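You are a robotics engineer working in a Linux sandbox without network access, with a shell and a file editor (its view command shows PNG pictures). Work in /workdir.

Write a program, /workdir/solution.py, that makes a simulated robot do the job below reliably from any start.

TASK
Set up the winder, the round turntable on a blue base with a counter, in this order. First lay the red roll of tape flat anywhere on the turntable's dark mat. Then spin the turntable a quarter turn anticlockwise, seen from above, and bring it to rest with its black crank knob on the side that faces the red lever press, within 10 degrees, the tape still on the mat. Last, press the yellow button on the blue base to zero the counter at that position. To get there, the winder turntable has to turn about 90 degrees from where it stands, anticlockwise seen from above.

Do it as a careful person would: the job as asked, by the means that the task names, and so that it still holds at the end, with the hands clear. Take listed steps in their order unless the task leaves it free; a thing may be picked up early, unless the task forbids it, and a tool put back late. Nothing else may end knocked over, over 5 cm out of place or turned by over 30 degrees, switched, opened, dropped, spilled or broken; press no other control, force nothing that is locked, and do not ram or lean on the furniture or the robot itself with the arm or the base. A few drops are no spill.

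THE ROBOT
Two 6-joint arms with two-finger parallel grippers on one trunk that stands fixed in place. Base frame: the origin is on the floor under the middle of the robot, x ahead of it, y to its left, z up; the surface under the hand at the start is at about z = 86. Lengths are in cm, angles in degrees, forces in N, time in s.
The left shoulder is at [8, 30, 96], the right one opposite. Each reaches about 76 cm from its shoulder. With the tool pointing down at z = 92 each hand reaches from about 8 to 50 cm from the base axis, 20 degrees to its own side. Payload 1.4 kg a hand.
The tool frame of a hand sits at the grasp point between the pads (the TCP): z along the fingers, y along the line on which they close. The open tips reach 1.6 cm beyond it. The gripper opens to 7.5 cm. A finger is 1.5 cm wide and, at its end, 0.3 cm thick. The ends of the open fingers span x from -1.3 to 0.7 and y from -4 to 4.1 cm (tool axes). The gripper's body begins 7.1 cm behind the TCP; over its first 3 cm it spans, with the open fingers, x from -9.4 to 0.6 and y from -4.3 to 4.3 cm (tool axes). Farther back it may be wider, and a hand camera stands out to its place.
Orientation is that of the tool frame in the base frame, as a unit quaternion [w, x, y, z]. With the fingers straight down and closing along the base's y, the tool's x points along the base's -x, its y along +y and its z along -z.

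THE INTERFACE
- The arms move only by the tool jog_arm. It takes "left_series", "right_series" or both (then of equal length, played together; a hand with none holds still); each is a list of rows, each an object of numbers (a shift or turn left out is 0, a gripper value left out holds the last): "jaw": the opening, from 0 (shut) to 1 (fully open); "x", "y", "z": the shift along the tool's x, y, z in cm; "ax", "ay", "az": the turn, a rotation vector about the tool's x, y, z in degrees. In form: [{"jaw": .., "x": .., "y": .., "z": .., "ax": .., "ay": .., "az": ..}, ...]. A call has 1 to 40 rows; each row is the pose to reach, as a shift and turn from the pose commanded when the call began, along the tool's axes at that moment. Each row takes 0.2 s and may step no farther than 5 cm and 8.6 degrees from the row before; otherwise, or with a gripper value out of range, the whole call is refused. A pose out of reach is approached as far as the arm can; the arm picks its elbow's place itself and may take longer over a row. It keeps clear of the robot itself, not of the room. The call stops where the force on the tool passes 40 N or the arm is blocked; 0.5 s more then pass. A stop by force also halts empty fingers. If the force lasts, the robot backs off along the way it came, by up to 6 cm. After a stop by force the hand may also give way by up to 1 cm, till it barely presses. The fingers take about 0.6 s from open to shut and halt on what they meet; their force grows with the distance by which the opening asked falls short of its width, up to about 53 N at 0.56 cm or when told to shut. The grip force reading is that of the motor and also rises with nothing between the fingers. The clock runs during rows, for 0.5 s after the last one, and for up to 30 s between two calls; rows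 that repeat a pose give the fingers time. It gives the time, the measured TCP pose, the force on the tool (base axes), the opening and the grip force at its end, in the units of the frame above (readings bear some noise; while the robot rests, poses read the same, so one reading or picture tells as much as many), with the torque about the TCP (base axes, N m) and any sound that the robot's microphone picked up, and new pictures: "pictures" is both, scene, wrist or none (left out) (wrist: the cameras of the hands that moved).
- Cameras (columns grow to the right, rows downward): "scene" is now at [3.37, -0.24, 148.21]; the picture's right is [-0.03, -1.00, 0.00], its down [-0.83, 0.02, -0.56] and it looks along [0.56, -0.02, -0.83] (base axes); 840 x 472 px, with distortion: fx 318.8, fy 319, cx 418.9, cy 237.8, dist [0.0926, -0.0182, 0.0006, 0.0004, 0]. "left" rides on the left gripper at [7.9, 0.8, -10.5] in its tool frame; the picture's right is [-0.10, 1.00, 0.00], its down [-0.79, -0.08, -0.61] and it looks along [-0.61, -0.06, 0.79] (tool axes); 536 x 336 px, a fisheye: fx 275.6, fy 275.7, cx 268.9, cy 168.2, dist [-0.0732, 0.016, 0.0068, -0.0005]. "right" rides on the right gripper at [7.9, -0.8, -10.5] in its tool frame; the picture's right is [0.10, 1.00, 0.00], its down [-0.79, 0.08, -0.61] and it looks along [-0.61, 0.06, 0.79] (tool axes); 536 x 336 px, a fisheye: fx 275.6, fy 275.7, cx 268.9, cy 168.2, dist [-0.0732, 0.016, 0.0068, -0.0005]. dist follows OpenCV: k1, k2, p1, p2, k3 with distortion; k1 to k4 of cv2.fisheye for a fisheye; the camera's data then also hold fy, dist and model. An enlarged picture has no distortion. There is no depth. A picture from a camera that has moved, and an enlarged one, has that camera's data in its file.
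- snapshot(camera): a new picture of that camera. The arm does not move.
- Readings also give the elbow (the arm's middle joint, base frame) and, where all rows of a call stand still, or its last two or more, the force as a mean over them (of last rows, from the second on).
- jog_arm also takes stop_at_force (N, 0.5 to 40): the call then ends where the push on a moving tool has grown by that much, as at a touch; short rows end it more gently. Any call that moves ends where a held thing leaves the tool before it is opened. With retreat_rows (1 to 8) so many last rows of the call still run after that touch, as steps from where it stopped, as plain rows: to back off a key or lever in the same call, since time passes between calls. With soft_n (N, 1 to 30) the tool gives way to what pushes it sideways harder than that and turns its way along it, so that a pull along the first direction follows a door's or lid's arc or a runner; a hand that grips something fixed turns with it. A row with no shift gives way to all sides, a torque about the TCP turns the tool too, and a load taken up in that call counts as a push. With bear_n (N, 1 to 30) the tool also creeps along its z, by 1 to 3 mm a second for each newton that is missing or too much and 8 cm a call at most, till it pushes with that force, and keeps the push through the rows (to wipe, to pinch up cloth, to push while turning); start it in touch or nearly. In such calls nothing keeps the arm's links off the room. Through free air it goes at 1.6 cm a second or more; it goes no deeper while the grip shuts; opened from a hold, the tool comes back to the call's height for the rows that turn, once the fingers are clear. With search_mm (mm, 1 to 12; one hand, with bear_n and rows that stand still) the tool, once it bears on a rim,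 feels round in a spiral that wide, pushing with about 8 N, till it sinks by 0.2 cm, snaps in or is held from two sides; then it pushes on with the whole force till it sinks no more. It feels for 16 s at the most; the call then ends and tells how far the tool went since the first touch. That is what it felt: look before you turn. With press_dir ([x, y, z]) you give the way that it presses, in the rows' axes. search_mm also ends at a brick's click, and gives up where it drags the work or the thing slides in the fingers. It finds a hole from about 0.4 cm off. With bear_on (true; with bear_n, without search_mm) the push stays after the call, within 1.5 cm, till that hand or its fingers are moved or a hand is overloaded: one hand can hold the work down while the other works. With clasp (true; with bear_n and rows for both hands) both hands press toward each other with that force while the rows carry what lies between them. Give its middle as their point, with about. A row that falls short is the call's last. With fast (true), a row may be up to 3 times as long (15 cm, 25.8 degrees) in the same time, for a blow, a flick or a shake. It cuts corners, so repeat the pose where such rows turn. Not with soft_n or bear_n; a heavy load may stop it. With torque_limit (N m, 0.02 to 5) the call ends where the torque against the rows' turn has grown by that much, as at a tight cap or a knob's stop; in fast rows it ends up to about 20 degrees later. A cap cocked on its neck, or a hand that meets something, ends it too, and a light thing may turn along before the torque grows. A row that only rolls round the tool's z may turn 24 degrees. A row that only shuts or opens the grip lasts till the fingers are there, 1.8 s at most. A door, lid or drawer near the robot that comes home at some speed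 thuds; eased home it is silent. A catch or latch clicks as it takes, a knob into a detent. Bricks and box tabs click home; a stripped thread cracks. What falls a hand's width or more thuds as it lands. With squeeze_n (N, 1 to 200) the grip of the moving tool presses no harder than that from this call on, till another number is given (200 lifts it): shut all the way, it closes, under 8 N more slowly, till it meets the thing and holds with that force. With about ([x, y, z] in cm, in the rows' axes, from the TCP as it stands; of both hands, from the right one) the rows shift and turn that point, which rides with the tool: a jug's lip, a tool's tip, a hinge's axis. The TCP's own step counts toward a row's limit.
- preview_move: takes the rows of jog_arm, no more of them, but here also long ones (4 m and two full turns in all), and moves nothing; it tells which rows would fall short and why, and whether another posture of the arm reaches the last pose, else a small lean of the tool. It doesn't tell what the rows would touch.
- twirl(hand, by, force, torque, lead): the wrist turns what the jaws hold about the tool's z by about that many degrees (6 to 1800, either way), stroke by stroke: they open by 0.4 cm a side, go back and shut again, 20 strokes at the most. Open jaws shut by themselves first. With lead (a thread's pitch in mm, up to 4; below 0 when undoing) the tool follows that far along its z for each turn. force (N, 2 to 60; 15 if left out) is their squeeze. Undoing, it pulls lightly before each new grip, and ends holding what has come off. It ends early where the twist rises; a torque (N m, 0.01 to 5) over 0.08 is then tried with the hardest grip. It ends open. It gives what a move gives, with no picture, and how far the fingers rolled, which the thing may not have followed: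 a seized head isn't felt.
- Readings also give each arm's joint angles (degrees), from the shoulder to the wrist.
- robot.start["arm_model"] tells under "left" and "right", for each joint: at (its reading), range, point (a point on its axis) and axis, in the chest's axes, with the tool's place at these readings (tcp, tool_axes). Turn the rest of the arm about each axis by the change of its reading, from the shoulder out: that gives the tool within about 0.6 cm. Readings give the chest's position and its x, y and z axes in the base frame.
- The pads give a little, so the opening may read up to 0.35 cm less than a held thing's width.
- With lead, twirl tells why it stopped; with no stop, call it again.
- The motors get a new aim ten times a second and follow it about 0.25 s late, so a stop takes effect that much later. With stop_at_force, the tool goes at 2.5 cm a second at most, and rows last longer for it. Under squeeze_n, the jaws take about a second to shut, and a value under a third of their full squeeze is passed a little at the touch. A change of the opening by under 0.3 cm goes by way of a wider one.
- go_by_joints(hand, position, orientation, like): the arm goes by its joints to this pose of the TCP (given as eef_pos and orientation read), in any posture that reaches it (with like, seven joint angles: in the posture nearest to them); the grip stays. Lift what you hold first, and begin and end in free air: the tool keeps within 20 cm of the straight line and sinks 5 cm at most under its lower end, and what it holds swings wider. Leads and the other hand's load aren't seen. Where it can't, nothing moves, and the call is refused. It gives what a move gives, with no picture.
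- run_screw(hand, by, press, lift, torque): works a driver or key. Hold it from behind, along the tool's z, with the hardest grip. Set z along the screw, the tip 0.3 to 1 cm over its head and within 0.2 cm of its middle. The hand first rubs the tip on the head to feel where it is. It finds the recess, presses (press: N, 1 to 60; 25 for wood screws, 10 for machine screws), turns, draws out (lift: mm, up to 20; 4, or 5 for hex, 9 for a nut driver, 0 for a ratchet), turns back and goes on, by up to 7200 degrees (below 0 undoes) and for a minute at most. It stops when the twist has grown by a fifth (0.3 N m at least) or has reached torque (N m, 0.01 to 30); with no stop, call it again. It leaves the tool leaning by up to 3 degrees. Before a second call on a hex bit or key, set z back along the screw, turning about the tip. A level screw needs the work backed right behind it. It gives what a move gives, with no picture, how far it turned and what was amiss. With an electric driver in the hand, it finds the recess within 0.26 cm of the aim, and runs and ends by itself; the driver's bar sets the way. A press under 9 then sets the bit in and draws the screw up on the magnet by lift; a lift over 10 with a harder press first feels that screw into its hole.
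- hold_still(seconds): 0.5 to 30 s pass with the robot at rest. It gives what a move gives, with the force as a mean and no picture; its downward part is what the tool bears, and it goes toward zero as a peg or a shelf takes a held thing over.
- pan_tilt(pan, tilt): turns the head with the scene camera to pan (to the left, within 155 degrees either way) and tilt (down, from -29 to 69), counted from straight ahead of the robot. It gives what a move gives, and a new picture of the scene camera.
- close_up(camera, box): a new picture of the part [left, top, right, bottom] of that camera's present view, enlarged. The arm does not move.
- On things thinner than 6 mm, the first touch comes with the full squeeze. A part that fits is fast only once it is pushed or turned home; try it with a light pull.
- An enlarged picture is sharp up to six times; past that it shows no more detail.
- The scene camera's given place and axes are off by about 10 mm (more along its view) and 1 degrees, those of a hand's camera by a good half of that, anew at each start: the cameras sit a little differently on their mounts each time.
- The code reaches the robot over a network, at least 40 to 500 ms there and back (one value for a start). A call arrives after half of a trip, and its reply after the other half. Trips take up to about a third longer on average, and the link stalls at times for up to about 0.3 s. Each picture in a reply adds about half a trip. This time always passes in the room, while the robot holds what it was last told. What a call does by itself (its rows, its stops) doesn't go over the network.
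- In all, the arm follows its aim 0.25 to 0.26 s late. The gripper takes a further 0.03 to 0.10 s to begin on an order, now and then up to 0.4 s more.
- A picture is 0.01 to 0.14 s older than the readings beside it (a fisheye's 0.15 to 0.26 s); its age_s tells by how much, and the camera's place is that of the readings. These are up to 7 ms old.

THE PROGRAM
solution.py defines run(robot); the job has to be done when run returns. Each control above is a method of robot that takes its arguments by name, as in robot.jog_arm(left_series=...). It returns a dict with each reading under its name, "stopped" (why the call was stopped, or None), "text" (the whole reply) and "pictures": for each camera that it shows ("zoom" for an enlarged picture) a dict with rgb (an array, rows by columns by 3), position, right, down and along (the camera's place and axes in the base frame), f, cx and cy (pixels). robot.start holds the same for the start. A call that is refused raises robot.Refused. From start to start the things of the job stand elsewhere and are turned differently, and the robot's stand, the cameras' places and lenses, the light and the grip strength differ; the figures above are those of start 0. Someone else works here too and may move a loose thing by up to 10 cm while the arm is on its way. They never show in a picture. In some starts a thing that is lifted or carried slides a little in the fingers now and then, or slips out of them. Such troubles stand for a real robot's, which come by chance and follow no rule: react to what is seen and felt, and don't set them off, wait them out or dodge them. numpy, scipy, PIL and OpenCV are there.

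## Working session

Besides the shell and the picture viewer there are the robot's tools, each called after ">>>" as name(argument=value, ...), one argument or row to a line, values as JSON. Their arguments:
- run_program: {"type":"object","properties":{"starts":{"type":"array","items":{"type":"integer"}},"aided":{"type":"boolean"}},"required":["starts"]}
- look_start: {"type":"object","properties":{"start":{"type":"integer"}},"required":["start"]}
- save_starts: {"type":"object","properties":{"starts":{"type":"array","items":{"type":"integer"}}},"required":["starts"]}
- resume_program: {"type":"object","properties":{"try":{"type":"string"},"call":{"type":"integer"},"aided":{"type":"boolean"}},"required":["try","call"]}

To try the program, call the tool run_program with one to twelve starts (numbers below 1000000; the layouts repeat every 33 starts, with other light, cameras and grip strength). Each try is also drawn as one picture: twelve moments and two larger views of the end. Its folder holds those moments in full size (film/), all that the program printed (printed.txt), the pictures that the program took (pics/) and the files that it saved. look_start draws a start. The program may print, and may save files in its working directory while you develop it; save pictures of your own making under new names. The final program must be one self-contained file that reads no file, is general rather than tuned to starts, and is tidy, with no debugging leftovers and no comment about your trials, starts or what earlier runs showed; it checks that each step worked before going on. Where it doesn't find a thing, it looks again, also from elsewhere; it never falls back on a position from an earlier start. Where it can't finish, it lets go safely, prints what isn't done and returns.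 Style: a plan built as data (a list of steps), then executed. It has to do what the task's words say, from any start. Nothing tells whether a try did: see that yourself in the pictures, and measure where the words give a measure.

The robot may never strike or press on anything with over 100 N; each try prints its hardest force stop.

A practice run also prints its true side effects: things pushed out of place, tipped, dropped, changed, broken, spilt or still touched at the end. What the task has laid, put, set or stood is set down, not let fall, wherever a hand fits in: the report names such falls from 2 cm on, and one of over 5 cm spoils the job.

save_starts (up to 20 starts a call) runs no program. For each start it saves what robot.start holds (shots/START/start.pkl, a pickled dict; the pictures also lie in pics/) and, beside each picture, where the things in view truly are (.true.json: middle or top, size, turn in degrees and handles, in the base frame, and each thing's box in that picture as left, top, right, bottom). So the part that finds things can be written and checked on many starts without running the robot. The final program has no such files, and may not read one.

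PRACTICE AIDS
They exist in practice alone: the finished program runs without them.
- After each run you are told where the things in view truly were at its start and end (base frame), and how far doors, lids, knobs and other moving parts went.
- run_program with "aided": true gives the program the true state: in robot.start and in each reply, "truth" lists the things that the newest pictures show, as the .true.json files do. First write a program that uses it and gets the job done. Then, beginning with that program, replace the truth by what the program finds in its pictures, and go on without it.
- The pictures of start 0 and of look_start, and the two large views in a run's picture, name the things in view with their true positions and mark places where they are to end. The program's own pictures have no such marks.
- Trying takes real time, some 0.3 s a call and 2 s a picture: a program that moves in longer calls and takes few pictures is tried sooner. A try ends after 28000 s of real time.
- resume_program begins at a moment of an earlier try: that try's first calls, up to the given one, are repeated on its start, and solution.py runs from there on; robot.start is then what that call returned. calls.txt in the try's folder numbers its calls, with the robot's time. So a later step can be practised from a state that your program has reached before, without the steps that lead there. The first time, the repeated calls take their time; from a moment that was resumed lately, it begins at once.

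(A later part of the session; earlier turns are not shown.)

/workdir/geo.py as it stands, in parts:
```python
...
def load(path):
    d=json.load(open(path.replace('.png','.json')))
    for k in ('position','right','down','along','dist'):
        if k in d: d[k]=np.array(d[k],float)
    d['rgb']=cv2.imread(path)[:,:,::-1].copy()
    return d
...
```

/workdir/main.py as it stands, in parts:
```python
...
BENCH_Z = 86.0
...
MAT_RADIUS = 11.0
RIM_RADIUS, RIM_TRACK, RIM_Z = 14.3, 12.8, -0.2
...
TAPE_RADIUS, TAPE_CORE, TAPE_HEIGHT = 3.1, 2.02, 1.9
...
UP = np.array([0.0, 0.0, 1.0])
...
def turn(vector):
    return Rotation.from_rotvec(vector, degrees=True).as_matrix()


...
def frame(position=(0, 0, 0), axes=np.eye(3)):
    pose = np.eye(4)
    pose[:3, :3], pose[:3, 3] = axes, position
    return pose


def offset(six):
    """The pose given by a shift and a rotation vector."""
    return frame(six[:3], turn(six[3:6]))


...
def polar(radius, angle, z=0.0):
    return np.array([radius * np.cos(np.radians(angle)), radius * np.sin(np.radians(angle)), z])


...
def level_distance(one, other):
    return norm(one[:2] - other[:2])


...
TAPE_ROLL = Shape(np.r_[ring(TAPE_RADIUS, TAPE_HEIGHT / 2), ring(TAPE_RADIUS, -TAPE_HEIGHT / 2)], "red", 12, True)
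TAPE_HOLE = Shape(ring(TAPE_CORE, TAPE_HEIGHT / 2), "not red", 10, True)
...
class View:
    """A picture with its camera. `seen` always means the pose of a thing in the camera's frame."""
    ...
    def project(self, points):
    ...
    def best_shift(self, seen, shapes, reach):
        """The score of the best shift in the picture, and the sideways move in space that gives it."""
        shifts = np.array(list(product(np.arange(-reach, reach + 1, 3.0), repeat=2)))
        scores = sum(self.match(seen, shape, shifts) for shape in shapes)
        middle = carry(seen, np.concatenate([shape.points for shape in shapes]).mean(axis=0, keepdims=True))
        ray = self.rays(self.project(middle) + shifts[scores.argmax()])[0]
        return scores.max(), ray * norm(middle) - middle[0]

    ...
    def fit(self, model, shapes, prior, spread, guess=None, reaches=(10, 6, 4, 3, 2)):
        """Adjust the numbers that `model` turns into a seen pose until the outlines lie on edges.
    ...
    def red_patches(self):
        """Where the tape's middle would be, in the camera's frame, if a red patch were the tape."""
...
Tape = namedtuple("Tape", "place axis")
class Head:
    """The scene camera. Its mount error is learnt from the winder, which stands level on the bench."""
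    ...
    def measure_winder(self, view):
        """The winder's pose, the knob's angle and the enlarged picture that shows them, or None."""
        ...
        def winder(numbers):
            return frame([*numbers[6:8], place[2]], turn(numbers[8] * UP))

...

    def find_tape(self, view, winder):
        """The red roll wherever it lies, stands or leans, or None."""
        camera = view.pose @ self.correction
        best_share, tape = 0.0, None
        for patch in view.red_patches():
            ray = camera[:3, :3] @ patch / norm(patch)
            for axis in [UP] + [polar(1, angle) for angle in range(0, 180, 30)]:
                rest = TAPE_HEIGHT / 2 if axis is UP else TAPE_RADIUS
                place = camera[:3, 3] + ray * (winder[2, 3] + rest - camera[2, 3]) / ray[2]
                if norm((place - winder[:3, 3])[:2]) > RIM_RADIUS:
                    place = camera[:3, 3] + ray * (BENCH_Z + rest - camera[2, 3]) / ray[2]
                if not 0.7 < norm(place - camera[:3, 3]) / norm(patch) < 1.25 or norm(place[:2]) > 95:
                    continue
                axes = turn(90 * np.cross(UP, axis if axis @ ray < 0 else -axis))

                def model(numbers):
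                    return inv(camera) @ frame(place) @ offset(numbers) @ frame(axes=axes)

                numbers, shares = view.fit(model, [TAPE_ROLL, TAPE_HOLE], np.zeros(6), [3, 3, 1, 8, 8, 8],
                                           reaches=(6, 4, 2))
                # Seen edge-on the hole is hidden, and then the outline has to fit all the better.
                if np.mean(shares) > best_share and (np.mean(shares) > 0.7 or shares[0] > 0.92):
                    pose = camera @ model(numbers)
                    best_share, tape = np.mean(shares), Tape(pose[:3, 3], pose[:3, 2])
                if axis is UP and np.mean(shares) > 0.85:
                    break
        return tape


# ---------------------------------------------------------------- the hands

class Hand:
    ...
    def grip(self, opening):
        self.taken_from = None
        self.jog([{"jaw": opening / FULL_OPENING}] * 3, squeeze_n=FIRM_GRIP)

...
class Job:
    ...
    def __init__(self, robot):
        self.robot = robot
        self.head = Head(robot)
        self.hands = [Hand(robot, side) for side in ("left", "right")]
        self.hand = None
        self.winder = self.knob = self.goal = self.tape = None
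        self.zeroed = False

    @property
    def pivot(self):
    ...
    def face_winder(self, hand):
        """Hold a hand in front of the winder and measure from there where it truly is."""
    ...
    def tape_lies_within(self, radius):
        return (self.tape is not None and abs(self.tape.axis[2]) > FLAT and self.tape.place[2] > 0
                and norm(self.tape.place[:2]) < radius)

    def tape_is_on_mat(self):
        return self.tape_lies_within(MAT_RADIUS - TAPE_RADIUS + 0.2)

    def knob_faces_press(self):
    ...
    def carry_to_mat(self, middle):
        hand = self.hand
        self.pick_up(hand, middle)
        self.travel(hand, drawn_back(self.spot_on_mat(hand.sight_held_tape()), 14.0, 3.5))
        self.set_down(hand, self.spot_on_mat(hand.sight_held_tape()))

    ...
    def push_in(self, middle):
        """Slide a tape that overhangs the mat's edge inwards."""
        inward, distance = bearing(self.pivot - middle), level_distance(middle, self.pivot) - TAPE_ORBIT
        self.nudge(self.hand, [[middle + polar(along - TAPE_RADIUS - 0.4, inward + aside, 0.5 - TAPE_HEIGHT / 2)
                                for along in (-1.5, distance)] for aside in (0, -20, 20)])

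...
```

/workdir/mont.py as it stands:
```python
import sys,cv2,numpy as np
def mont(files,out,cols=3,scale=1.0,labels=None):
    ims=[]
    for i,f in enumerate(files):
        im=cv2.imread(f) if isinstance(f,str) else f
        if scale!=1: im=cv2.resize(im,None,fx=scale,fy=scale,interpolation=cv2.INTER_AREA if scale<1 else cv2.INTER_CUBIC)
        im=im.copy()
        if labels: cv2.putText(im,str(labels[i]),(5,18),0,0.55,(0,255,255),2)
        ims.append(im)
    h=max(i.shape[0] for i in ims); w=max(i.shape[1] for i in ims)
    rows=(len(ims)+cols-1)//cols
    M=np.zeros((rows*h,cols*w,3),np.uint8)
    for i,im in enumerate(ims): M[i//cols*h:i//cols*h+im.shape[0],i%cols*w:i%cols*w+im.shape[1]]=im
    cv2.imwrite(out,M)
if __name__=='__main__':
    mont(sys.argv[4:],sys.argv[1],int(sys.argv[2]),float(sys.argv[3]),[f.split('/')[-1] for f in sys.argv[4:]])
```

```bash
cd /workdir && for s in 100 107 110 102; do grep -B1 "^inspect" runs/029_start$s/notes.txt | tail -2 | cut -c1-170; done; python3 - <<'EOF'
import pickle,numpy as np
from mont import mont
ims=[];lab=[]
for s in (100,107,110,102):
    log=pickle.load(open(f'/workdir/runs/029_start{s}/log.pkl','rb'))
    r=[r for n,k,r in log if n=='close_up'][-1]
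    ims.append(np.ascontiguousarray(r['pictures']['zoom']['rgb'][:,:,::-1])); lab.append(str(s))
import cv2
ims=[cv2.resize(i,(600,470)) for i in ims]
mont(ims,'v/a.png',2,0.9,lab)
EOF
```

```text
  #68 close_up scene [396, 138, 535, 244]
inspect (array([ 76.32, -13.11,  91.3 ]), -0.8) knob 269.9 None tape [ 5.84 -3.54  1.03] [-0.01 -0.01  1.  ] 6.8 [0.72 0.83] (0.8s)
  #68 close_up scene [409, 151, 527, 241]
inspect (array([ 78.39, -17.5 ,  91.3 ]), -0.4) knob 271.0 None tape [ 5.18 -3.99  1.03] [-0.01 -0.    1.  ] 6.5 [0.73 0.85] (0.6s)
  #68 close_up scene [409, 143, 539, 242]
inspect (array([ 77.47, -17.42,  91.3 ]), 0.4) knob 271.9 None tape [ 5.17 -4.    1.  ] [-0.01 -0.    1.  ] 6.5 [0.71 0.85] (0.7s)
  #69 close_up scene [372, 143, 500, 242]
inspect (array([76.86, -6.3 , 91.3 ]), 0.8) knob 268.9 None tape [ 5.23 -3.53  1.06] [-0.01 -0.    1.  ] 6.3 [0.74 0.9 ] (0.4s)
```

View /workdir/v/a.png

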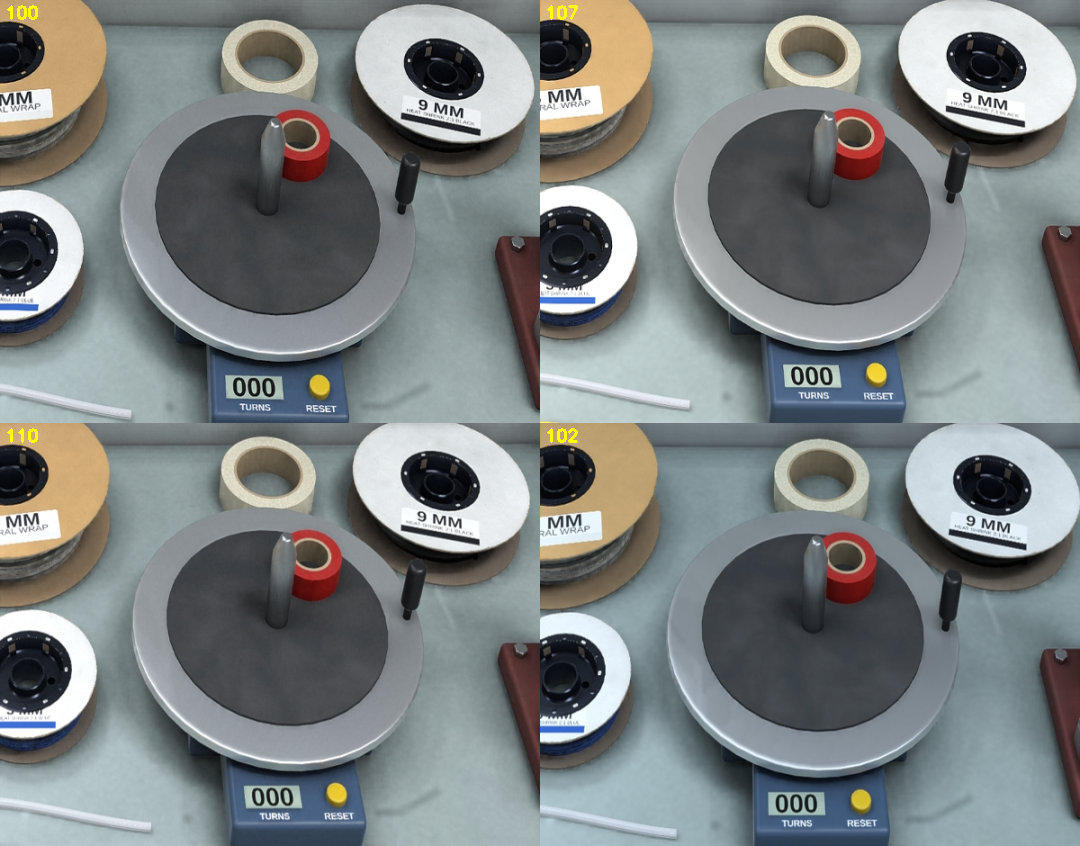

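```bash
cd /workdir && python3 - <<'EOF'
s=open('main.py').read()
old=s[s.index('    def find_tape(self, view, winder):'):s.index('# ---------------------------------------------------------------- the hands')]
new='''    def fit_tape(self, view, place, axis):
        """The tape that fits best near a place and an axis, and the confirmed shares of its outline and its hole."""
        camera, shapes = view.pose @ self.correction, [TAPE_ROLL, TAPE_HOLE]
        sight = place - camera[:3, 3]
        axes = frame(axes=turn(90 * np.cross(UP, axis if axis @ sight < 0 else -axis)))

        def model(numbers):
            return inv(camera) @ frame(place) @ offset(numbers) @ axes

        _, shift = view.best_shift(model(np.zeros(6)), shapes, 3 * int(view.focal[0] / norm(sight)))
        numbers, shares = view.fit(model, shapes, np.zeros(6), [3, 3, 1, 8, 8, 8],
                                   np.r_[camera[:3, :3] @ shift, 0, 0, 0], reaches=(6, 4, 2))
        pose = camera @ model(numbers)
        return Tape(pose[:3, 3], pose[:3, 2]), shares

    def find_tape(self, view, winder):
        """The red roll wherever it lies, stands or leans, or None."""
        camera = view.pose @ self.correction
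        eye, found = camera[:3, 3], []
        for patch in view.red_patches():
            ray = camera[:3, :3] @ patch / norm(patch)
            for axis in [UP] + [polar(1, angle) for angle in range(0, 180, 30)]:
                rest = TAPE_HEIGHT / 2 if axis is UP else TAPE_RADIUS
                high, low = (eye + ray * (level + rest - eye[2]) / ray[2] for level in (winder[2, 3], BENCH_Z))
                on_table = level_distance(high, winder[:3, 3]) < RIM_RADIUS
                place = high if on_table else low
                if not 0.6 < norm(place - eye) / norm(patch) < 1.25 or norm(place[:2]) > 95:
                    continue
                tape, (outline, hole) = self.fit_tape(view, place, axis)
                share = (outline + hole) / 2
                # On the turntable the spindle may hide a part of the roll; seen edge-on, it shows no hole.
                if share > (0.45 if on_table else 0.7) or outline > 0.92:
                    found.append((share, tape))
                if share > 0.85:
                    break
        return max(found, key=lambda fit: fit[0], default=(0, None))[1]


'''
s=s.replace(old,new)
open('main.py','w').write(s)
EOF
cat > t14.py <<'EOF'
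import pickle,cv2,numpy as np,sys,time,importlib
np.set_printoptions(precision=2,suppress=True,linewidth=170)
M=importlib.import_module(sys.argv[1])
class R:
    def __init__(s,z): s.z=z
    def close_up(s,**k): return s.z
for run in sys.argv[2:]:
    log=pickle.load(open(f'{run}/log.pkl','rb'))
    idx=[i for i,(n,k,r) in enumerate(log) if n=='close_up']
    i=idx[1]; r=log[i][2]
    H=M.Head(R(r)); W,knob,z=H.measure_winder(M.View(log[i-1][2]['pictures']['scene']))
    t0=H.find_tape(z,W)
    if t0 is None: continue
    seen=H.seen(z,M.frame(t0.place)); c=z.project(seen[None,:3,3])[0]; k=z.focal[0]/np.linalg.norm(seen[:3,3])
    out=[]
    for dx in (-2.5,-2,-1.5,-1,-.5,0,.5,1,1.5,2,2.5):
        p=dict(r['pictures']['zoom']); im=p['rgb'].copy()
        cv2.line(im,(int(c[0]+dx*k),int(c[1]-5*k)),(int(c[0]+dx*k),int(c[1]+5*k)),(110,112,116),int(2.4*k)); p['rgb']=im
        t=H.find_tape(M.View(p),W)
        out.append('none' if t is None else '%.1f/%d'%(np.linalg.norm(t.place-t0.place),np.degrees(np.arccos(abs(t.axis[2])))))
    print(run[5:],*out)
EOF
echo old; python3 t14.py main_v4 runs/029_start10[0-3]; echo new; python3 t14.py main runs/029_*
```

```text
old
029_start100 0.2/0 none none none none none none none none none none
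029_start101 0.7/1 none none none none none none none none none none
029_start102 0.5/0 none none none none none none none none none none
029_start103 0.7/1 none none none none none none none none none none
new
029_start100 0.2/0 0.3/0 0.1/0 0.1/0 0.0/0 0.0/0 0.0/0 0.0/0 0.1/0 0.2/0 0.2/0
029_start101 0.8/1 0.4/0 0.1/0 0.1/0 0.1/0 0.0/0 0.0/0 0.0/0 0.1/0 0.2/0 0.8/1
029_start102 0.5/0 0.6/0 0.0/0 0.0/0 0.1/0 0.1/0 0.1/0 0.0/0 0.0/0 0.5/0 0.5/0
029_start103 0.7/1 0.3/0 0.0/0 0.1/0 0.1/0 0.0/0 0.1/0 0.0/0 0.1/0 0.2/0 0.7/1
029_start104 0.3/0 0.2/0 0.0/0 0.1/0 0.0/0 0.0/0 0.0/0 0.1/0 0.1/0 0.0/0 0.4/0
029_start105 0.7/0 0.5/0 0.1/0 0.1/0 0.1/0 0.1/0 0.1/0 0.0/0 0.1/0 0.3/0 0.8/0
029_start106 0.4/0 0.0/0 0.0/0 0.0/0 0.0/0 0.0/0 0.0/0 0.0/0 0.0/0 0.4/0 0.4/0
029_start107 0.3/0 0.3/0 0.0/0 0.0/0 0.0/0 0.0/0 0.0/0 0.0/0 0.1/0 0.1/0 0.4/0
029_start108 0.6/0 0.5/0 0.0/0 0.0/0 0.0/0 0.0/0 0.0/0 0.0/0 0.1/0 0.1/0 0.6/0
029_start109 0.4/0 0.4/0 0.1/0 0.0/0 0.0/0 0.0/0 0.1/0 0.0/0 0.1/0 0.5/0 0.5/0
029_start110 0.8/0 0.2/0 0.1/0 0.1/0 0.1/0 0.1/0 0.1/0 0.0/0 0.0/0 0.0/0 0.8/0
029_start111 0.6/0 0.6/0 0.0/0 0.0/0 0.0/0 0.0/0 0.0/0 0.0/0 0.1/0 0.4/0 0.7/0
```

```bash
cd /workdir && python3 - <<'EOF'
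s=open('main.py').read()
def rep(a,b,n=1):
    global s
    assert s.count(a)==n,(a,s.count(a))
    s=s.replace(a,b)
rep('''        self.zeroed = False

    @property''','''        self.pushes_left = 3
        self.zeroed = False

    @property''')
rep('''        return self.tape_lies_within(MAT_RADIUS - TAPE_RADIUS + 0.2)
''','''        """Wholly on the mat while the tape may still be pushed in; after that its edge may overhang a little."""
        overhang = 0.2 if self.pushes_left > 0 else TAPE_RADIUS / 2
        return self.tape_lies_within(MAT_RADIUS - TAPE_RADIUS + overhang)
''')
rep('''        """Slide a tape that overhangs the mat's edge inwards."""
''','''        """Slide a tape that overhangs the mat's edge inwards."""
        self.pushes_left -= 1
''')
rep('''        hand = self.hand
        hand.grip(0.0)
        self.face_winder(hand)
        angle =''','''        hand, self.pushes_left = self.hand, 0
        hand.grip(0.0)
        self.face_winder(hand)
        angle =''')
open('main.py','w').write(s)
EOF
cat > t15.py <<'EOF'
import pickle,numpy as np,sys,time
import main as N, main_v4 as O
np.set_printoptions(precision=2,suppress=True,linewidth=170)
class R:
    def __init__(s,z): s.z=z
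    def close_up(s,**k): return s.z
n=0;tm=0
for run in sys.argv[1:]:
    log=pickle.load(open(f'{run}/log.pkl','rb'))
    for i,(nm,k,r) in enumerate(log):
        if nm!='close_up': continue
        res=[]
        for M in (O,N):
            H=M.Head(R(r)); v=M.View(log[i-1][2]['pictures']['scene']); m=H.measure_winder(v)
            if m is None: break
            t0=time.time(); res.append([H.find_tape(x,m[0]) for x in (m[2],v)]); tm=max(tm,time.time()-t0)
        if len(res)<2: continue
        n+=1
        for w,a,b in zip(('zoom','scene'),*res):
            if (a is None)!=(b is None) or (a and (np.linalg.norm(a.place-b.place)>0.3 or abs(a.axis@b.axis)<0.995)): print(run,i,w,a and (*a,),b and (*b,))
print(n,'views, slowest',tm)
EOF
python3 t15.py runs/016_* runs/017_* runs/02[2-9]_*
```

```text
162 views, slowest 1.0442001819610596
```

```bash
cd /workdir && cat main.py devtail.py > solution.py; python3 -c "import solution"; rm -f notes.txt; cp main.py main_v5.py
```

```text
(no output)
```

>>> run_program(
  starts=[112,113,114,115,116,117,118,119,120,121,122,123],
)

```text
start 112: the program ran to its end; ended at 134 s after 69 calls; force stops 0; side effects: none; picture: runs/030_start112/film.png
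truly, at the start (base frame, cm): insulating tape middle [45.3, -15.8, 86.9], turned 120.0 degrees; winder mat top [77.0, -12.0, 91.3], turned -90.0 degrees; winder turntable middle [76.8, -12.0, 91.0], turned to 0.0 degrees (shut 0.0, open 360.0); counter reset button middle [60.9, -15.5, 89.7], slid to -0.0 (shut 0.0, open 0.3); black cut heat-shrink sleeve middle [56.7, 45.5, 86.4]; red cut wire middle [57.3, 15.5, 86.2]; red cut heat-shrink sleeve middle [59.0, 43.5, 86.4]; black cut wire middle [58.2, 14.8, 86.2]; blue cut heat-shrink sleeve middle [61.3, 41.5, 86.4]; yellow cut wire middle [59.1, 14.1, 86.2]; test splice middle [57.7, -48.2, 86.8], turned -94.0 degrees; cut length of spiral wrap middle [62.9, 15.5, 86.3]; press ram middle [66.5, -42.0, 101.5], slid to -0.0 (shut 0.0, open 3.8); test splice middle [57.7, -63.2, 86.8], turned -89.0 degrees; blue tubing reel middle [74.5, 13.0, 87.4], turned -90.0 degrees; press lever middle [66.8, -45.6, 114.0], turned to -0.0 degrees (shut 0.0, open 70.0)
truly, at the end (base frame, cm): insulating tape middle [83.5, -14.7, 92.3], turned -145.0 degrees; winder mat top [77.0, -12.0, 91.3], turned 0.0 degrees; winder turntable middle [77.0, -12.2, 91.0], turned to 89.9 degrees (shut 0.0, open 360.0); counter reset button middle [60.9, -15.5, 89.7], slid to -0.0 (shut 0.0, open 0.3); black cut heat-shrink sleeve middle [56.7, 45.5, 86.4]; red cut heat-shrink sleeve middle [59.0, 43.5, 86.4]; test splice middle [57.7, -48.2, 86.8], turned -94.0 degrees; blue cut heat-shrink sleeve middle [61.3, 41.5, 86.4]; red cut wire middle [57.3, 15.5, 86.2]; press ram middle [66.5, -42.0, 101.5], slid to -0.0 (shut 0.0, open 3.8); black cut wire middle [58.2, 14.8, 86.2]; yellow cut wire middle [59.1, 14.1, 86.2]; press lever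 middle [66.8, -45.6, 114.0], turned to -0.0 degrees (shut 0.0, open 70.0)
truly, parts that move: winder turntable turns from 0 (shut) to 360 (open) degrees: 0 at the start, -3.1 to 90.3 on the way, 89.9 at the end; counter reset button slides from 0 (shut) to 3 (open) mm: -0 at the start, -0 to 3 on the way, -0 at the end; press ram slides from 0 (shut) to 38 (open) mm: -0 at the start, -0 to -0 on the way, -0 at the end; press lever turns from 0 (shut) to 70 (open) degrees: -0 at the start, -0 to -0 on the way, -0 at the end
Done.

start 113: the program ran to its end; ended at 139 s after 69 calls; force stops 0; side effects: none; picture: runs/030_start113/film.png
truly, at the start (base frame, cm): insulating tape middle [43.0, 7.0, 86.9], turned -78.0 degrees; winder mat top [77.0, 3.0, 91.3], turned -90.0 degrees; winder turntable middle [76.8, 3.0, 91.0], turned to 0.0 degrees (shut 0.0, open 360.0); counter reset button middle [60.9, -0.5, 89.7], slid to -0.0 (shut 0.0, open 0.3); red cut wire middle [57.3, 30.5, 86.2]; test splice middle [57.7, -28.3, 86.8], turned -94.0 degrees; black cut wire middle [58.2, 29.8, 86.2]; yellow cut wire middle [59.1, 29.1, 86.2]; test splice middle [57.7, -43.3, 86.8], turned -89.0 degrees; cut length of spiral wrap middle [62.9, 30.5, 86.3]; press ram middle [66.5, -27.0, 101.5], slid to -0.0 (shut 0.0, open 3.8); blue cut heat-shrink sleeve middle [61.3, 56.5, 86.4]; red cut heat-shrink sleeve middle [59.0, 58.5, 86.4]; black cut heat-shrink sleeve middle [56.7, 60.5, 86.4]; blue tubing reel middle [74.5, 28.0, 87.4], turned -90.0 degrees; press lever middle [66.8, -30.6, 114.0], turned to -0.0 degrees (shut 0.0, open 70.0)
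truly, at the end (base frame, cm): insulating tape middle [70.7, -1.3, 92.3], turned 16.0 degrees; winder mat top [77.0, 3.0, 91.3], turned -1.0 degrees; winder turntable middle [77.0, 2.8, 91.0], turned to 89.5 degrees (shut 0.0, open 360.0); counter reset button middle [60.9, -0.5, 89.7], slid to -0.0 (shut 0.0, open 0.3); test splice middle [57.7, -28.3, 86.8], turned -94.0 degrees; test splice middle [57.7, -43.3, 86.8], turned -89.0 degrees; red cut wire middle [57.3, 30.5, 86.2]; black cut wire middle [58.2, 29.8, 86.2]; yellow cut wire middle [59.1, 29.1, 86.2]; press ram middle [66.5, -27.0, 101.5], slid to -0.0 (shut 0.0, open 3.8); cut length of spiral wrap middle [62.9, 30.5, 86.3]; press lever middle [66.8, -30.6, 114.0], turned to -0.0 degrees (shut 0.0, open 70.0); black cut heat-shrink sleeve middle [56.7, 60.5, 86.4]
truly, parts that move: winder turntable turns from 0 (shut) to 360 (open) degrees: 0 at the start, -3.1 to 90 on the way, 89.5 at the end; counter reset button slides from 0 (shut) to 3 (open) mm: -0 at the start, -0 to 3 on the way, -0 at the end; press ram slides from 0 (shut) to 38 (open) mm: -0 at the start, -0 to -0 on the way, -0 at the end; press lever turns from 0 (shut) to 70 (open) degrees: -0 at the start, -0 to -0 on the way, -0 at the end
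Done.

start 114: the program ran to its end; ended at 133 s after 68 calls; force stops 0; side effects: none; picture: runs/030_start114/film.png
truly, at the start (base frame, cm): insulating tape middle [54.9, 12.2, 86.9], turned 109.0 degrees; winder mat top [77.0, 13.0, 91.3], turned -90.0 degrees; winder turntable middle [76.8, 13.0, 91.0], turned to 0.0 degrees (shut 0.0, open 360.0); counter reset button middle [60.9, 9.5, 89.7], slid to -0.0 (shut 0.0, open 0.3); test splice middle [57.7, -36.9, 86.8], turned -89.0 degrees; test splice middle [57.7, -21.9, 86.8], turned -94.0 degrees; red cut wire middle [57.3, 40.5, 86.2]; black cut wire middle [58.2, 39.8, 86.2]; yellow cut wire middle [59.1, 39.1, 86.2]; cut length of spiral wrap middle [62.9, 40.5, 86.3]; press ram middle [66.5, -17.0, 101.5], slid to -0.0 (shut 0.0, open 3.8); blue tubing reel middle [74.5, 38.0, 87.4], turned -90.0 degrees; press lever middle [66.8, -20.6, 114.0], turned to -0.0 degrees (shut 0.0, open 70.0); blue cut heat-shrink sleeve middle [61.3, 66.5, 86.4]; red cut heat-shrink sleeve middle [59.0, 68.5, 86.4]; black cut heat-shrink sleeve middle [56.7, 70.5, 86.4]
truly, at the end (base frame, cm): insulating tape middle [72.0, 8.4, 92.3], turned -148.0 degrees; winder mat top [77.0, 13.0, 91.3], turned 1.0 degrees; winder turntable middle [77.0, 12.8, 91.0], turned to 90.5 degrees (shut 0.0, open 360.0); counter reset button middle [60.9, 9.5, 89.7], slid to -0.0 (shut 0.0, open 0.3); test splice middle [57.7, -36.9, 86.8], turned -89.0 degrees; red cut wire middle [57.3, 40.5, 86.2]; black cut wire middle [58.2, 39.8, 86.2]; yellow cut wire middle [59.1, 39.1, 86.2]; test splice middle [57.7, -21.9, 86.8], turned -94.0 degrees; cut length of spiral wrap middle [62.9, 40.5, 86.3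]; press ram middle [66.5, -17.0, 101.5], slid to -0.0 (shut 0.0, open 3.8); press lever middle [66.8, -20.6, 114.0], turned to -0.0 degrees (shut 0.0, open 70.0)
truly, parts that move: winder turntable turns from 0 (shut) to 360 (open) degrees: 0 at the start, -3.7 to 90.8 on the way, 90.5 at the end; counter reset button slides from 0 (shut) to 3 (open) mm: -0 at the start, -0 to 3 on the way, -0 at the end; press ram slides from 0 (shut) to 38 (open) mm: -0 at the start, -0 to -0 on the way, -0 at the end; press lever turns from 0 (shut) to 70 (open) degrees: -0 at the start, -0 to -0 on the way, -0 at the end; oven tray slides from 0 (shut) to 165 (open) mm: 0 at the start, 0 to 0 on the way, 0 at the end
Done.

start 115: the program ran to its end; ended at 144 s after 68 calls; force stops 0; side effects: none; picture: runs/030_start115/film.png
truly, at the start (base frame, cm): insulating tape middle [38.2, 21.4, 86.9], turned 9.0 degrees; winder mat top [77.0, -7.0, 91.3], turned -90.0 degrees; winder turntable middle [76.8, -7.0, 91.0], turned to 0.0 degrees (shut 0.0, open 360.0); counter reset button middle [60.9, -10.5, 89.7], slid to -0.0 (shut 0.0, open 0.3); test splice middle [53.5, -25.0, 86.8], turned -94.0 degrees; test splice middle [53.5, -40.0, 86.8], turned -89.0 degrees; red cut wire middle [57.3, 20.5, 86.2]; black cut wire middle [58.2, 19.8, 86.2]; yellow cut wire middle [59.1, 19.1, 86.2]; cut length of spiral wrap middle [62.9, 20.5, 86.3]; black cut heat-shrink sleeve middle [56.7, 50.5, 86.4]; red cut heat-shrink sleeve middle [59.0, 48.5, 86.4]; blue cut heat-shrink sleeve middle [61.3, 46.5, 86.4]; press ram middle [66.5, -37.0, 101.5], slid to -0.0 (shut 0.0, open 3.8); blue tubing reel middle [74.5, 18.0, 87.4], turned -90.0 degrees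; press lever middle [66.8, -40.6, 114.0], turned to -0.0 degrees (shut 0.0, open 70.0)
truly, at the end (base frame, cm): insulating tape middle [83.1, -10.7, 92.3], turned 69.0 degrees; winder mat top [77.0, -7.0, 91.3], turned 1.0 degrees; winder turntable middle [77.0, -7.2, 91.0], turned to 90.6 degrees (shut 0.0, open 360.0); counter reset button middle [60.9, -10.5, 89.7], slid to -0.0 (shut 0.0, open 0.3); test splice middle [53.5, -40.0, 86.8], turned -89.0 degrees; test splice middle [53.5, -25.0, 86.8], turned -94.0 degrees; black cut heat-shrink sleeve middle [56.7, 50.5, 86.4]; red cut wire middle [57.3, 20.5, 86.2]; red cut heat-shrink sleeve middle [59.0, 48.5, 86.4]; black cut wire middle [58.2, 19.8, 86.2]; press ram middle [66.5, -37.0, 101.5], slid to -0.0 (shut 0.0, open 3.8); blue cut heat-shrink sleeve middle [61.3, 46.5, 86.4]; yellow cut wire middle [59.1, 19.1, 86.2]; press lever middle [66.8, -40.6, 114.0], turned to -0.0 degrees (shut 0.0, open 70.0); cut length of spiral wrap middle [62.9, 20.5, 86.3]
truly, parts that move: winder turntable turns from 0 (shut) to 360 (open) degrees: 0 at the start, -4.9 to 90.7 on the way, 90.6 at the end; counter reset button slides from 0 (shut) to 3 (open) mm: -0 at the start, -0 to 3 on the way, -0 at the end; press ram slides from 0 (shut) to 38 (open) mm: -0 at the start, -0 to -0 on the way, -0 at the end; press lever turns from 0 (shut) to 70 (open) degrees: -0 at the start, -0 to -0 on the way, -0 at the end
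Done.

start 116: the program ran to its end; ended at 139 s after 72 calls; force stops 0; side effects: none; picture: runs/030_start116/film.png
truly, at the start (base frame, cm): insulating tape middle [32.5, 19.7, 86.9], turned -34.0 degrees; winder mat top [77.0, -7.0, 91.3], turned -90.0 degrees; winder turntable middle [76.8, -7.0, 91.0], turned to 0.0 degrees (shut 0.0, open 360.0); counter reset button middle [60.9, -10.5, 89.7], slid to -0.0 (shut 0.0, open 0.3); test splice middle [49.0, -25.0, 86.8], turned -94.0 degrees; test splice middle [49.0, -40.0, 86.8], turned -89.0 degrees; red cut wire middle [57.3, 20.5, 86.2]; black cut wire middle [58.2, 19.8, 86.2]; yellow cut wire middle [59.1, 19.1, 86.2]; cut length of spiral wrap middle [62.9, 20.5, 86.3]; black cut heat-shrink sleeve middle [56.7, 50.5, 86.4]; red cut heat-shrink sleeve middle [59.0, 48.5, 86.4]; blue cut heat-shrink sleeve middle [61.3, 46.5, 86.4]; press ram middle [66.5, -37.0, 101.5], slid to -0.0 (shut 0.0, open 3.8); blue tubing reel middle [74.5, 18.0, 87.4], turned -90.0 degrees; press lever middle [66.8, -40.6, 114.0], turned to -0.0 degrees (shut 0.0, open 70.0)
truly, at the end (base frame, cm): insulating tape middle [82.6, -11.3, 92.3], turned 22.0 degrees; winder mat top [77.0, -7.0, 91.3], turned -2.0 degrees; winder turntable middle [77.0, -7.2, 91.0], turned to 88.5 degrees (shut 0.0, open 360.0); counter reset button middle [60.9, -10.5, 89.7], slid to -0.0 (shut 0.0, open 0.3); test splice middle [49.0, -40.0, 86.8], turned -89.0 degrees; test splice middle [49.0, -25.0, 86.8], turned -94.0 degrees; black cut heat-shrink sleeve middle [56.7, 50.5, 86.4]; red cut wire middle [57.3, 20.5, 86.2]; red cut heat-shrink sleeve middle [59.0, 48.5, 86.4]; black cut wire middle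 [58.2, 19.8, 86.2]; press ram middle [66.5, -37.0, 101.5], slid to -0.0 (shut 0.0, open 3.8); yellow cut wire middle [59.1, 19.1, 86.2]; blue cut heat-shrink sleeve middle [61.3, 46.5, 86.4]; press lever middle [66.8, -40.6, 114.0], turned to -0.0 degrees (shut 0.0, open 70.0); cut length of spiral wrap middle [62.9, 20.5, 86.3]
truly, parts that move: winder turntable turns from 0 (shut) to 360 (open) degrees: 0 at the start, -3.6 to 88.7 on the way, 88.5 at the end; counter reset button slides from 0 (shut) to 3 (open) mm: -0 at the start, -0 to 3 on the way, -0 at the end; press ram slides from 0 (shut) to 38 (open) mm: -0 at the start, -0 to -0 on the way, -0 at the end; press lever turns from 0 (shut) to 70 (open) degrees: -0 at the start, -0 to -0 on the way, -0 at the end
Done.

start 117: the program ran to its end; ended at 159 s after 69 calls; force stops 0; side effects: none; picture: runs/030_start117/film.png
truly, at the start (base frame, cm): insulating tape middle [51.2, -4.9, 86.9], turned 28.0 degrees; winder mat top [77.0, -17.0, 91.3], turned -90.0 degrees; winder turntable middle [76.8, -17.0, 91.0], turned to 0.0 degrees (shut 0.0, open 360.0); counter reset button middle [60.9, -20.5, 89.7], slid to -0.0 (shut 0.0, open 0.3); test splice middle [51.6, -35.0, 86.8], turned -94.0 degrees; black cut heat-shrink sleeve middle [56.7, 40.5, 86.4]; red cut heat-shrink sleeve middle [59.0, 38.5, 86.4]; blue cut heat-shrink sleeve middle [61.3, 36.5, 86.4]; test splice middle [51.6, -50.0, 86.8], turned -89.0 degrees; red cut wire middle [57.3, 10.5, 86.2]; black cut wire middle [58.2, 9.8, 86.2]; yellow cut wire middle [59.1, 9.1, 86.2]; cut length of spiral wrap middle [62.9, 10.5, 86.3]; press ram middle [66.5, -47.0, 101.5], slid to -0.0 (shut 0.0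, open 3.8); blue tubing reel middle [74.5, 8.0, 87.4], turned -90.0 degrees; press lever middle [66.8, -50.6, 114.0], turned to -0.0 degrees (shut 0.0, open 70.0)
truly, at the end (base frame, cm): insulating tape middle [83.6, -20.0, 92.3], turned 104.0 degrees; winder mat top [77.0, -17.0, 91.3], turned 0.0 degrees; winder turntable middle [77.0, -17.2, 91.0], turned to 90.3 degrees (shut 0.0, open 360.0); counter reset button middle [60.9, -20.5, 89.7], slid to -0.0 (shut 0.0, open 0.3); test splice middle [51.6, -35.0, 86.8], turned -94.0 degrees; test splice middle [51.6, -50.0, 86.8], turned -89.0 degrees; black cut heat-shrink sleeve middle [56.7, 40.5, 86.4]; red cut heat-shrink sleeve middle [59.0, 38.5, 86.4]; blue cut heat-shrink sleeve middle [61.3, 36.5, 86.4]; press ram middle [66.5, -47.0, 101.5], slid to -0.0 (shut 0.0, open 3.8); red cut wire middle [57.3, 10.5, 86.2]; black cut wire middle [58.2, 9.8, 86.2]
truly, parts that move: winder turntable turns from 0 (shut) to 360 (open) degrees: 0 at the start, -3 to 90.4 on the way, 90.3 at the end; counter reset button slides from 0 (shut) to 3 (open) mm: -0 at the start, -0 to 3 on the way, -0 at the end; press ram slides from 0 (shut) to 38 (open) mm: -0 at the start, -0 to -0 on the way, -0 at the end; press lever turns from 0 (shut) to 70 (open) degrees: -0 at the start, -0 to -0 on the way, -0 at the end
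Done.

start 118: the program ran to its end; ended at 144 s after 69 calls; force stops 0; side effects: none; picture: runs/030_start118/film.png
truly, at the start (base frame, cm): insulating tape middle [41.6, -7.4, 86.9], turned 17.0 degrees; winder mat top [77.0, -17.0, 91.3], turned -90.0 degrees; winder turntable middle [76.8, -17.0, 91.0], turned to 0.0 degrees (shut 0.0, open 360.0); counter reset button middle [60.9, -20.5, 89.7], slid to -0.0 (shut 0.0, open 0.3); black cut heat-shrink sleeve middle [56.7, 40.5, 86.4]; red cut heat-shrink sleeve middle [59.0, 38.5, 86.4]; blue cut heat-shrink sleeve middle [61.3, 36.5, 86.4]; red cut wire middle [57.3, 10.5, 86.2]; black cut wire middle [58.2, 9.8, 86.2]; yellow cut wire middle [59.1, 9.1, 86.2]; test splice middle [57.7, -53.5, 86.8], turned -94.0 degrees; cut length of spiral wrap middle [62.9, 10.5, 86.3]; press ram middle [66.5, -47.0, 101.5], slid to -0.0 (shut 0.0, open 3.8); blue tubing reel middle [74.5, 8.0, 87.4], turned -90.0 degrees; press lever middle [66.8, -50.6, 114.0], turned to -0.0 degrees (shut 0.0, open 70.0); test splice middle [57.7, -68.5, 86.8], turned -89.0 degrees
truly, at the end (base frame, cm): insulating tape middle [82.5, -21.0, 92.3], turned 80.0 degrees; winder mat top [77.0, -17.0, 91.3], turned -1.0 degrees; winder turntable middle [77.0, -17.2, 91.0], turned to 89.2 degrees (shut 0.0, open 360.0); counter reset button middle [60.9, -20.5, 89.7], slid to -0.0 (shut 0.0, open 0.3); black cut heat-shrink sleeve middle [56.7, 40.5, 86.4]; red cut heat-shrink sleeve middle [59.0, 38.5, 86.4]; blue cut heat-shrink sleeve middle [61.3, 36.5, 86.4]; test splice middle [57.7, -53.5, 86.8], turned -94.0 degrees; press ram middle [66.5, -47.0, 101.5], slid to -0.0 (shut 0.0, open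 3.8); red cut wire middle [57.3, 10.5, 86.2]; press lever middle [66.8, -50.6, 114.0], turned to -0.0 degrees (shut 0.0, open 70.0); black cut wire middle [58.2, 9.8, 86.2]
truly, parts that move: winder turntable turns from 0 (shut) to 360 (open) degrees: 0 at the start, -3.7 to 89.5 on the way, 89.2 at the end; counter reset button slides from 0 (shut) to 3 (open) mm: -0 at the start, -0 to 3 on the way, -0 at the end; press ram slides from 0 (shut) to 38 (open) mm: -0 at the start, -0 to -0 on the way, -0 at the end; press lever turns from 0 (shut) to 70 (open) degrees: -0 at the start, -0 to -0 on the way, -0 at the end
Done.

start 119: the program ran to its end; ended at 149 s after 69 calls; force stops 0; side effects: none; picture: runs/030_start119/film.png
truly, at the start (base frame, cm): insulating tape middle [47.4, -11.5, 86.9], turned 82.0 degrees; winder mat top [77.0, 3.0, 91.3], turned -90.0 degrees; winder turntable middle [76.8, 3.0, 91.0], turned to 0.0 degrees (shut 0.0, open 360.0); counter reset button middle [60.9, -0.5, 89.7], slid to -0.0 (shut 0.0, open 0.3); red cut wire middle [57.3, 30.5, 86.2]; test splice middle [57.7, -34.4, 86.8], turned -94.0 degrees; black cut wire middle [58.2, 29.8, 86.2]; yellow cut wire middle [59.1, 29.1, 86.2]; cut length of spiral wrap middle [62.9, 30.5, 86.3]; test splice middle [57.7, -49.4, 86.8], turned -89.0 degrees; press ram middle [66.5, -27.0, 101.5], slid to -0.0 (shut 0.0, open 3.8); blue cut heat-shrink sleeve middle [61.3, 56.5, 86.4]; red cut heat-shrink sleeve middle [59.0, 58.5, 86.4]; blue tubing reel middle [74.5, 28.0, 87.4], turned -90.0 degrees; black cut heat-shrink sleeve middle [56.7, 60.5, 86.4]; press lever middle [66.8, -30.6, 114.0], turned to -0.0 degrees (shut 0.0, open 70.0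)
truly, at the end (base frame, cm): insulating tape middle [71.6, -1.4, 92.3], turned -162.0 degrees; winder mat top [77.0, 3.0, 91.3], turned 1.0 degrees; winder turntable middle [77.0, 2.8, 91.0], turned to 91.0 degrees (shut 0.0, open 360.0); counter reset button middle [60.9, -0.5, 89.7], slid to -0.0 (shut 0.0, open 0.3); test splice middle [57.7, -34.4, 86.8], turned -94.0 degrees; red cut wire middle [57.3, 30.5, 86.2]; black cut wire middle [58.2, 29.8, 86.2]; yellow cut wire middle [59.1, 29.1, 86.2]; test splice middle [57.7, -49.4, 86.8], turned -89.0 degrees; cut length of spiral wrap middle [62.9, 30.5, 86.3]; press ram middle [66.5, -27.0, 101.5], slid to -0.0 (shut 0.0, open 3.8); press lever middle [66.8, -30.6, 114.0], turned to -0.0 degrees (shut 0.0, open 70.0); black cut heat-shrink sleeve middle [56.7, 60.5, 86.4]; red cut heat-shrink sleeve middle [59.0, 58.5, 86.4]; blue cut heat-shrink sleeve middle [61.3, 56.5, 86.4]
truly, parts that move: winder turntable turns from 0 (shut) to 360 (open) degrees: 0 at the start, -3.6 to 91.5 on the way, 91 at the end; counter reset button slides from 0 (shut) to 3 (open) mm: -0 at the start, -0 to 3 on the way, -0 at the end; press ram slides from 0 (shut) to 38 (open) mm: -0 at the start, -0 to -0 on the way, -0 at the end; press lever turns from 0 (shut) to 70 (open) degrees: -0 at the start, -0 to -0 on the way, -0 at the end
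Done.

start 120: the program ran to its end; ended at 135 s after 71 calls; force stops 0; side effects: none; picture: runs/030_start120/film.png
truly, at the start (base frame, cm): insulating tape middle [38.1, 24.1, 86.9], turned 13.0 degrees; winder mat top [77.0, 13.0, 91.3], turned -90.0 degrees; winder turntable middle [76.8, 13.0, 91.0], turned to 0.0 degrees (shut 0.0, open 360.0); counter reset button middle [60.9, 9.5, 89.7], slid to -0.0 (shut 0.0, open 0.3); test splice middle [48.0, -20.0, 86.8], turned -89.0 degrees; test splice middle [48.0, -5.0, 86.8], turned -94.0 degrees; red cut wire middle [57.3, 40.5, 86.2]; black cut wire middle [58.2, 39.8, 86.2]; yellow cut wire middle [59.1, 39.1, 86.2]; press ram middle [66.5, -17.0, 101.5], slid to -0.0 (shut 0.0, open 3.8); cut length of spiral wrap middle [62.9, 40.5, 86.3]; press lever middle [66.8, -20.6, 114.0], turned to -0.0 degrees (shut 0.0, open 70.0); oven tray middle [82.0, -42.3, 92.5], slid to 0.0 (shut 0.0, open 16.5); blue tubing reel middle [74.5, 38.0, 87.4], turned -90.0 degrees
truly, at the end (base frame, cm): insulating tape middle [71.5, 9.5, 92.3], turned 106.0 degrees; winder mat top [77.0, 13.0, 91.3], turned 1.0 degrees; winder turntable middle [77.0, 12.8, 91.0], turned to 91.2 degrees (shut 0.0, open 360.0); counter reset button middle [60.9, 9.5, 89.7], slid to -0.0 (shut 0.0, open 0.3); test splice middle [48.0, -20.0, 86.8], turned -89.0 degrees; red cut wire middle [57.3, 40.5, 86.2]; black cut wire middle [58.2, 39.8, 86.2]; yellow cut wire middle [59.1, 39.1, 86.2]; cut length of spiral wrap middle [62.9, 40.5, 86.3]; test splice middle [48.0, -5.0, 86.8], turned -94.0 degrees; press ram middle [66.5, -17.0, 101.5], slid to -0.0 (shut 0.0, open 3.8); press lever middle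 [66.8, -20.6, 114.0], turned to -0.0 degrees (shut 0.0, open 70.0)
truly, parts that move: winder turntable turns from 0 (shut) to 360 (open) degrees: 0 at the start, -8.4 to 91.7 on the way, 91.2 at the end; counter reset button slides from 0 (shut) to 3 (open) mm: -0 at the start, -0 to 3 on the way, -0 at the end; press ram slides from 0 (shut) to 38 (open) mm: -0 at the start, -0 to -0 on the way, -0 at the end; press lever turns from 0 (shut) to 70 (open) degrees: -0 at the start, -0 to -0 on the way, -0 at the end; oven tray slides from 0 (shut) to 165 (open) mm: 0 at the start, 0 to 0 on the way, 0 at the end
Done.

start 121: the program ran to its end; ended at 155 s after 68 calls; force stops 0; side effects: none; picture: runs/030_start121/film.png
truly, at the start (base frame, cm): insulating tape middle [43.1, -7.8, 86.9], turned 110.0 degrees; winder mat top [82.0, -17.0, 91.3], turned -90.0 degrees; winder turntable middle [81.8, -17.0, 91.0], turned to 0.0 degrees (shut 0.0, open 360.0); counter reset button middle [65.9, -20.5, 89.7], slid to -0.0 (shut 0.0, open 0.3); test splice middle [48.5, -35.0, 86.8], turned -94.0 degrees; test splice middle [48.5, -50.0, 86.8], turned -89.0 degrees; black cut heat-shrink sleeve middle [61.7, 40.5, 86.4]; red cut heat-shrink sleeve middle [64.0, 38.5, 86.4]; blue cut heat-shrink sleeve middle [66.3, 36.5, 86.4]; red cut wire middle [62.3, 10.5, 86.2]; black cut wire middle [63.2, 9.8, 86.2]; yellow cut wire middle [64.1, 9.1, 86.2]; cut length of spiral wrap middle [67.9, 10.5, 86.3]; press ram middle [71.5, -47.0, 101.5], slid to -0.0 (shut 0.0, open 3.8); spiral wrap tail middle [59.5, 69.8, 88.3]
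truly, at the end (base frame, cm): insulating tape middle [86.8, -21.9, 92.3], turned -171.0 degrees; winder mat top [82.0, -17.0, 91.3], turned -1.0 degrees; winder turntable middle [82.0, -17.2, 91.0], turned to 88.8 degrees (shut 0.0, open 360.0); counter reset button middle [65.9, -20.5, 89.7], slid to -0.0 (shut 0.0, open 0.3); test splice middle [48.5, -35.0, 86.8], turned -94.0 degrees; test splice middle [48.5, -50.0, 86.8], turned -89.0 degrees; black cut heat-shrink sleeve middle [61.7, 40.5, 86.4]; red cut heat-shrink sleeve middle [64.0, 38.5, 86.4]; blue cut heat-shrink sleeve middle [66.3, 36.5, 86.4]
truly, parts that move: winder turntable turns from 0 (shut) to 360 (open) degrees: 0 at the start, -3.3 to 89.1 on the way, 88.8 at the end; counter reset button slides from 0 (shut) to 3 (open) mm: -0 at the start, -0 to 3 on the way, -0 at the end; press ram slides from 0 (shut) to 38 (open) mm: -0 at the start, -0 to -0 on the way, -0 at the end; press lever turns from 0 (shut) to 70 (open) degrees: -0 at the start, -0 to -0 on the way, -0 at the end
Done.

start 122: the program ran to its end; ended at 193 s after 89 calls; force stops 0; side effects: none; picture: runs/030_start122/film.png
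truly, at the start (base frame, cm): insulating tape middle [46.2, -10.6, 86.9], turned 1.0 degrees; winder mat top [82.0, -12.0, 91.3], turned -90.0 degrees; winder turntable middle [81.8, -12.0, 91.0], turned to 0.0 degrees (shut 0.0, open 360.0); counter reset button middle [65.9, -15.5, 89.7], slid to -0.0 (shut 0.0, open 0.3); red cut wire middle [62.3, 15.5, 86.2]; black cut heat-shrink sleeve middle [61.7, 45.5, 86.4]; red cut heat-shrink sleeve middle [64.0, 43.5, 86.4]; black cut wire middle [63.2, 14.8, 86.2]; test splice middle [62.7, -46.5, 86.8], turned -94.0 degrees; yellow cut wire middle [64.1, 14.1, 86.2]; blue cut heat-shrink sleeve middle [66.3, 41.5, 86.4]; cut length of spiral wrap middle [67.9, 15.5, 86.3]; press ram middle [71.5, -42.0, 101.5], slid to -0.0 (shut 0.0, open 3.8); test splice middle [62.7, -61.5, 86.8], turned -89.0 degrees; blue tubing reel middle [79.5, 13.0, 87.4], turned -90.0 degrees; press lever middle [71.8, -45.6, 114.0], turned to -0.0 degrees (shut 0.0, open 70.0)
truly, at the end (base frame, cm): insulating tape middle [88.0, -15.8, 92.3], turned 105.0 degrees; winder mat top [82.0, -12.0, 91.3], turned -2.0 degrees; winder turntable middle [82.0, -12.2, 91.0], turned to 88.4 degrees (shut 0.0, open 360.0); counter reset button middle [65.9, -15.5, 89.7], slid to -0.0 (shut 0.0, open 0.3); black cut heat-shrink sleeve middle [61.7, 45.5, 86.4]; test splice middle [62.7, -46.5, 86.8], turned -94.0 degrees; red cut heat-shrink sleeve middle [64.0, 43.5, 86.4]; blue cut heat-shrink sleeve middle [66.3, 41.5, 86.4]; red cut wire middle [62.3, 15.5, 86.2]
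truly, parts that move: winder turntable turns from 0 (shut) to 360 (open) degrees: 0 at the start, -1.8 to 88.5 on the way, 88.4 at the end; counter reset button slides from 0 (shut) to 3 (open) mm: -0 at the start, -0 to 3 on the way, -0 at the end; press ram slides from 0 (shut) to 38 (open) mm: -0 at the start, -0 to -0 on the way, -0 at the end; press lever turns from 0 (shut) to 70 (open) degrees: -0 at the start, -0 to -0 on the way, -0 at the end
While trying to lay the tape flat on the mat: the tape slipped out of the fingers.
Done.

start 123: the program ran to its end; ended at 134 s after 68 calls; force stops 0; side effects: none; picture: runs/030_start123/film.png
truly, at the start (base frame, cm): insulating tape middle [43.2, -6.4, 86.9], turned 31.0 degrees; winder mat top [77.0, -17.0, 91.3], turned -90.0 degrees; winder turntable middle [76.8, -17.0, 91.0], turned to 0.0 degrees (shut 0.0, open 360.0); counter reset button middle [60.9, -20.5, 89.7], slid to -0.0 (shut 0.0, open 0.3); test splice middle [44.9, -35.0, 86.8], turned -94.0 degrees; black cut heat-shrink sleeve middle [56.7, 40.5, 86.4]; test splice middle [44.9, -50.0, 86.8], turned -89.0 degrees; red cut heat-shrink sleeve middle [59.0, 38.5, 86.4]; blue cut heat-shrink sleeve middle [61.3, 36.5, 86.4]; red cut wire middle [57.3, 10.5, 86.2]; black cut wire middle [58.2, 9.8, 86.2]; yellow cut wire middle [59.1, 9.1, 86.2]; cut length of spiral wrap middle [62.9, 10.5, 86.3]; press ram middle [66.5, -47.0, 101.5], slid to -0.0 (shut 0.0, open 3.8); blue tubing reel middle [74.5, 8.0, 87.4], turned -90.0 degrees; spiral wrap tail middle [54.5, 69.8, 88.3]
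truly, at the end (base frame, cm): insulating tape middle [83.1, -20.0, 92.3], turned 104.0 degrees; winder mat top [77.0, -17.0, 91.3], turned 1.0 degrees; winder turntable middle [77.0, -17.2, 91.0], turned to 91.3 degrees (shut 0.0, open 360.0); counter reset button middle [60.9, -20.5, 89.7], slid to -0.0 (shut 0.0, open 0.3); test splice middle [44.9, -35.0, 86.8], turned -94.0 degrees; test splice middle [44.9, -50.0, 86.8], turned -89.0 degrees; black cut heat-shrink sleeve middle [56.7, 40.5, 86.4]; red cut heat-shrink sleeve middle [59.0, 38.5, 86.4]; blue cut heat-shrink sleeve middle [61.3, 36.5, 86.4]; press ram middle [66.5, -47.0, 101.5], slid to -0.0 (shut 0.0, open 3.8); red cut wire middle [57.3, 10.5, 86.2]; black cut wire middle [58.2, 9.8, 86.2]
truly, parts that move: winder turntable turns from 0 (shut) to 360 (open) degrees: 0 at the start, -3.8 to 91.8 on the way, 91.3 at the end; counter reset button slides from 0 (shut) to 3 (open) mm: -0 at the start, -0 to 3 on the way, -0 at the end; press ram slides from 0 (shut) to 38 (open) mm: -0 at the start, -0 to -0 on the way, -0 at the end; press lever turns from 0 (shut) to 70 (open) degrees: -0 at the start, -0 to -0 on the way, -0 at the end
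Done.
```

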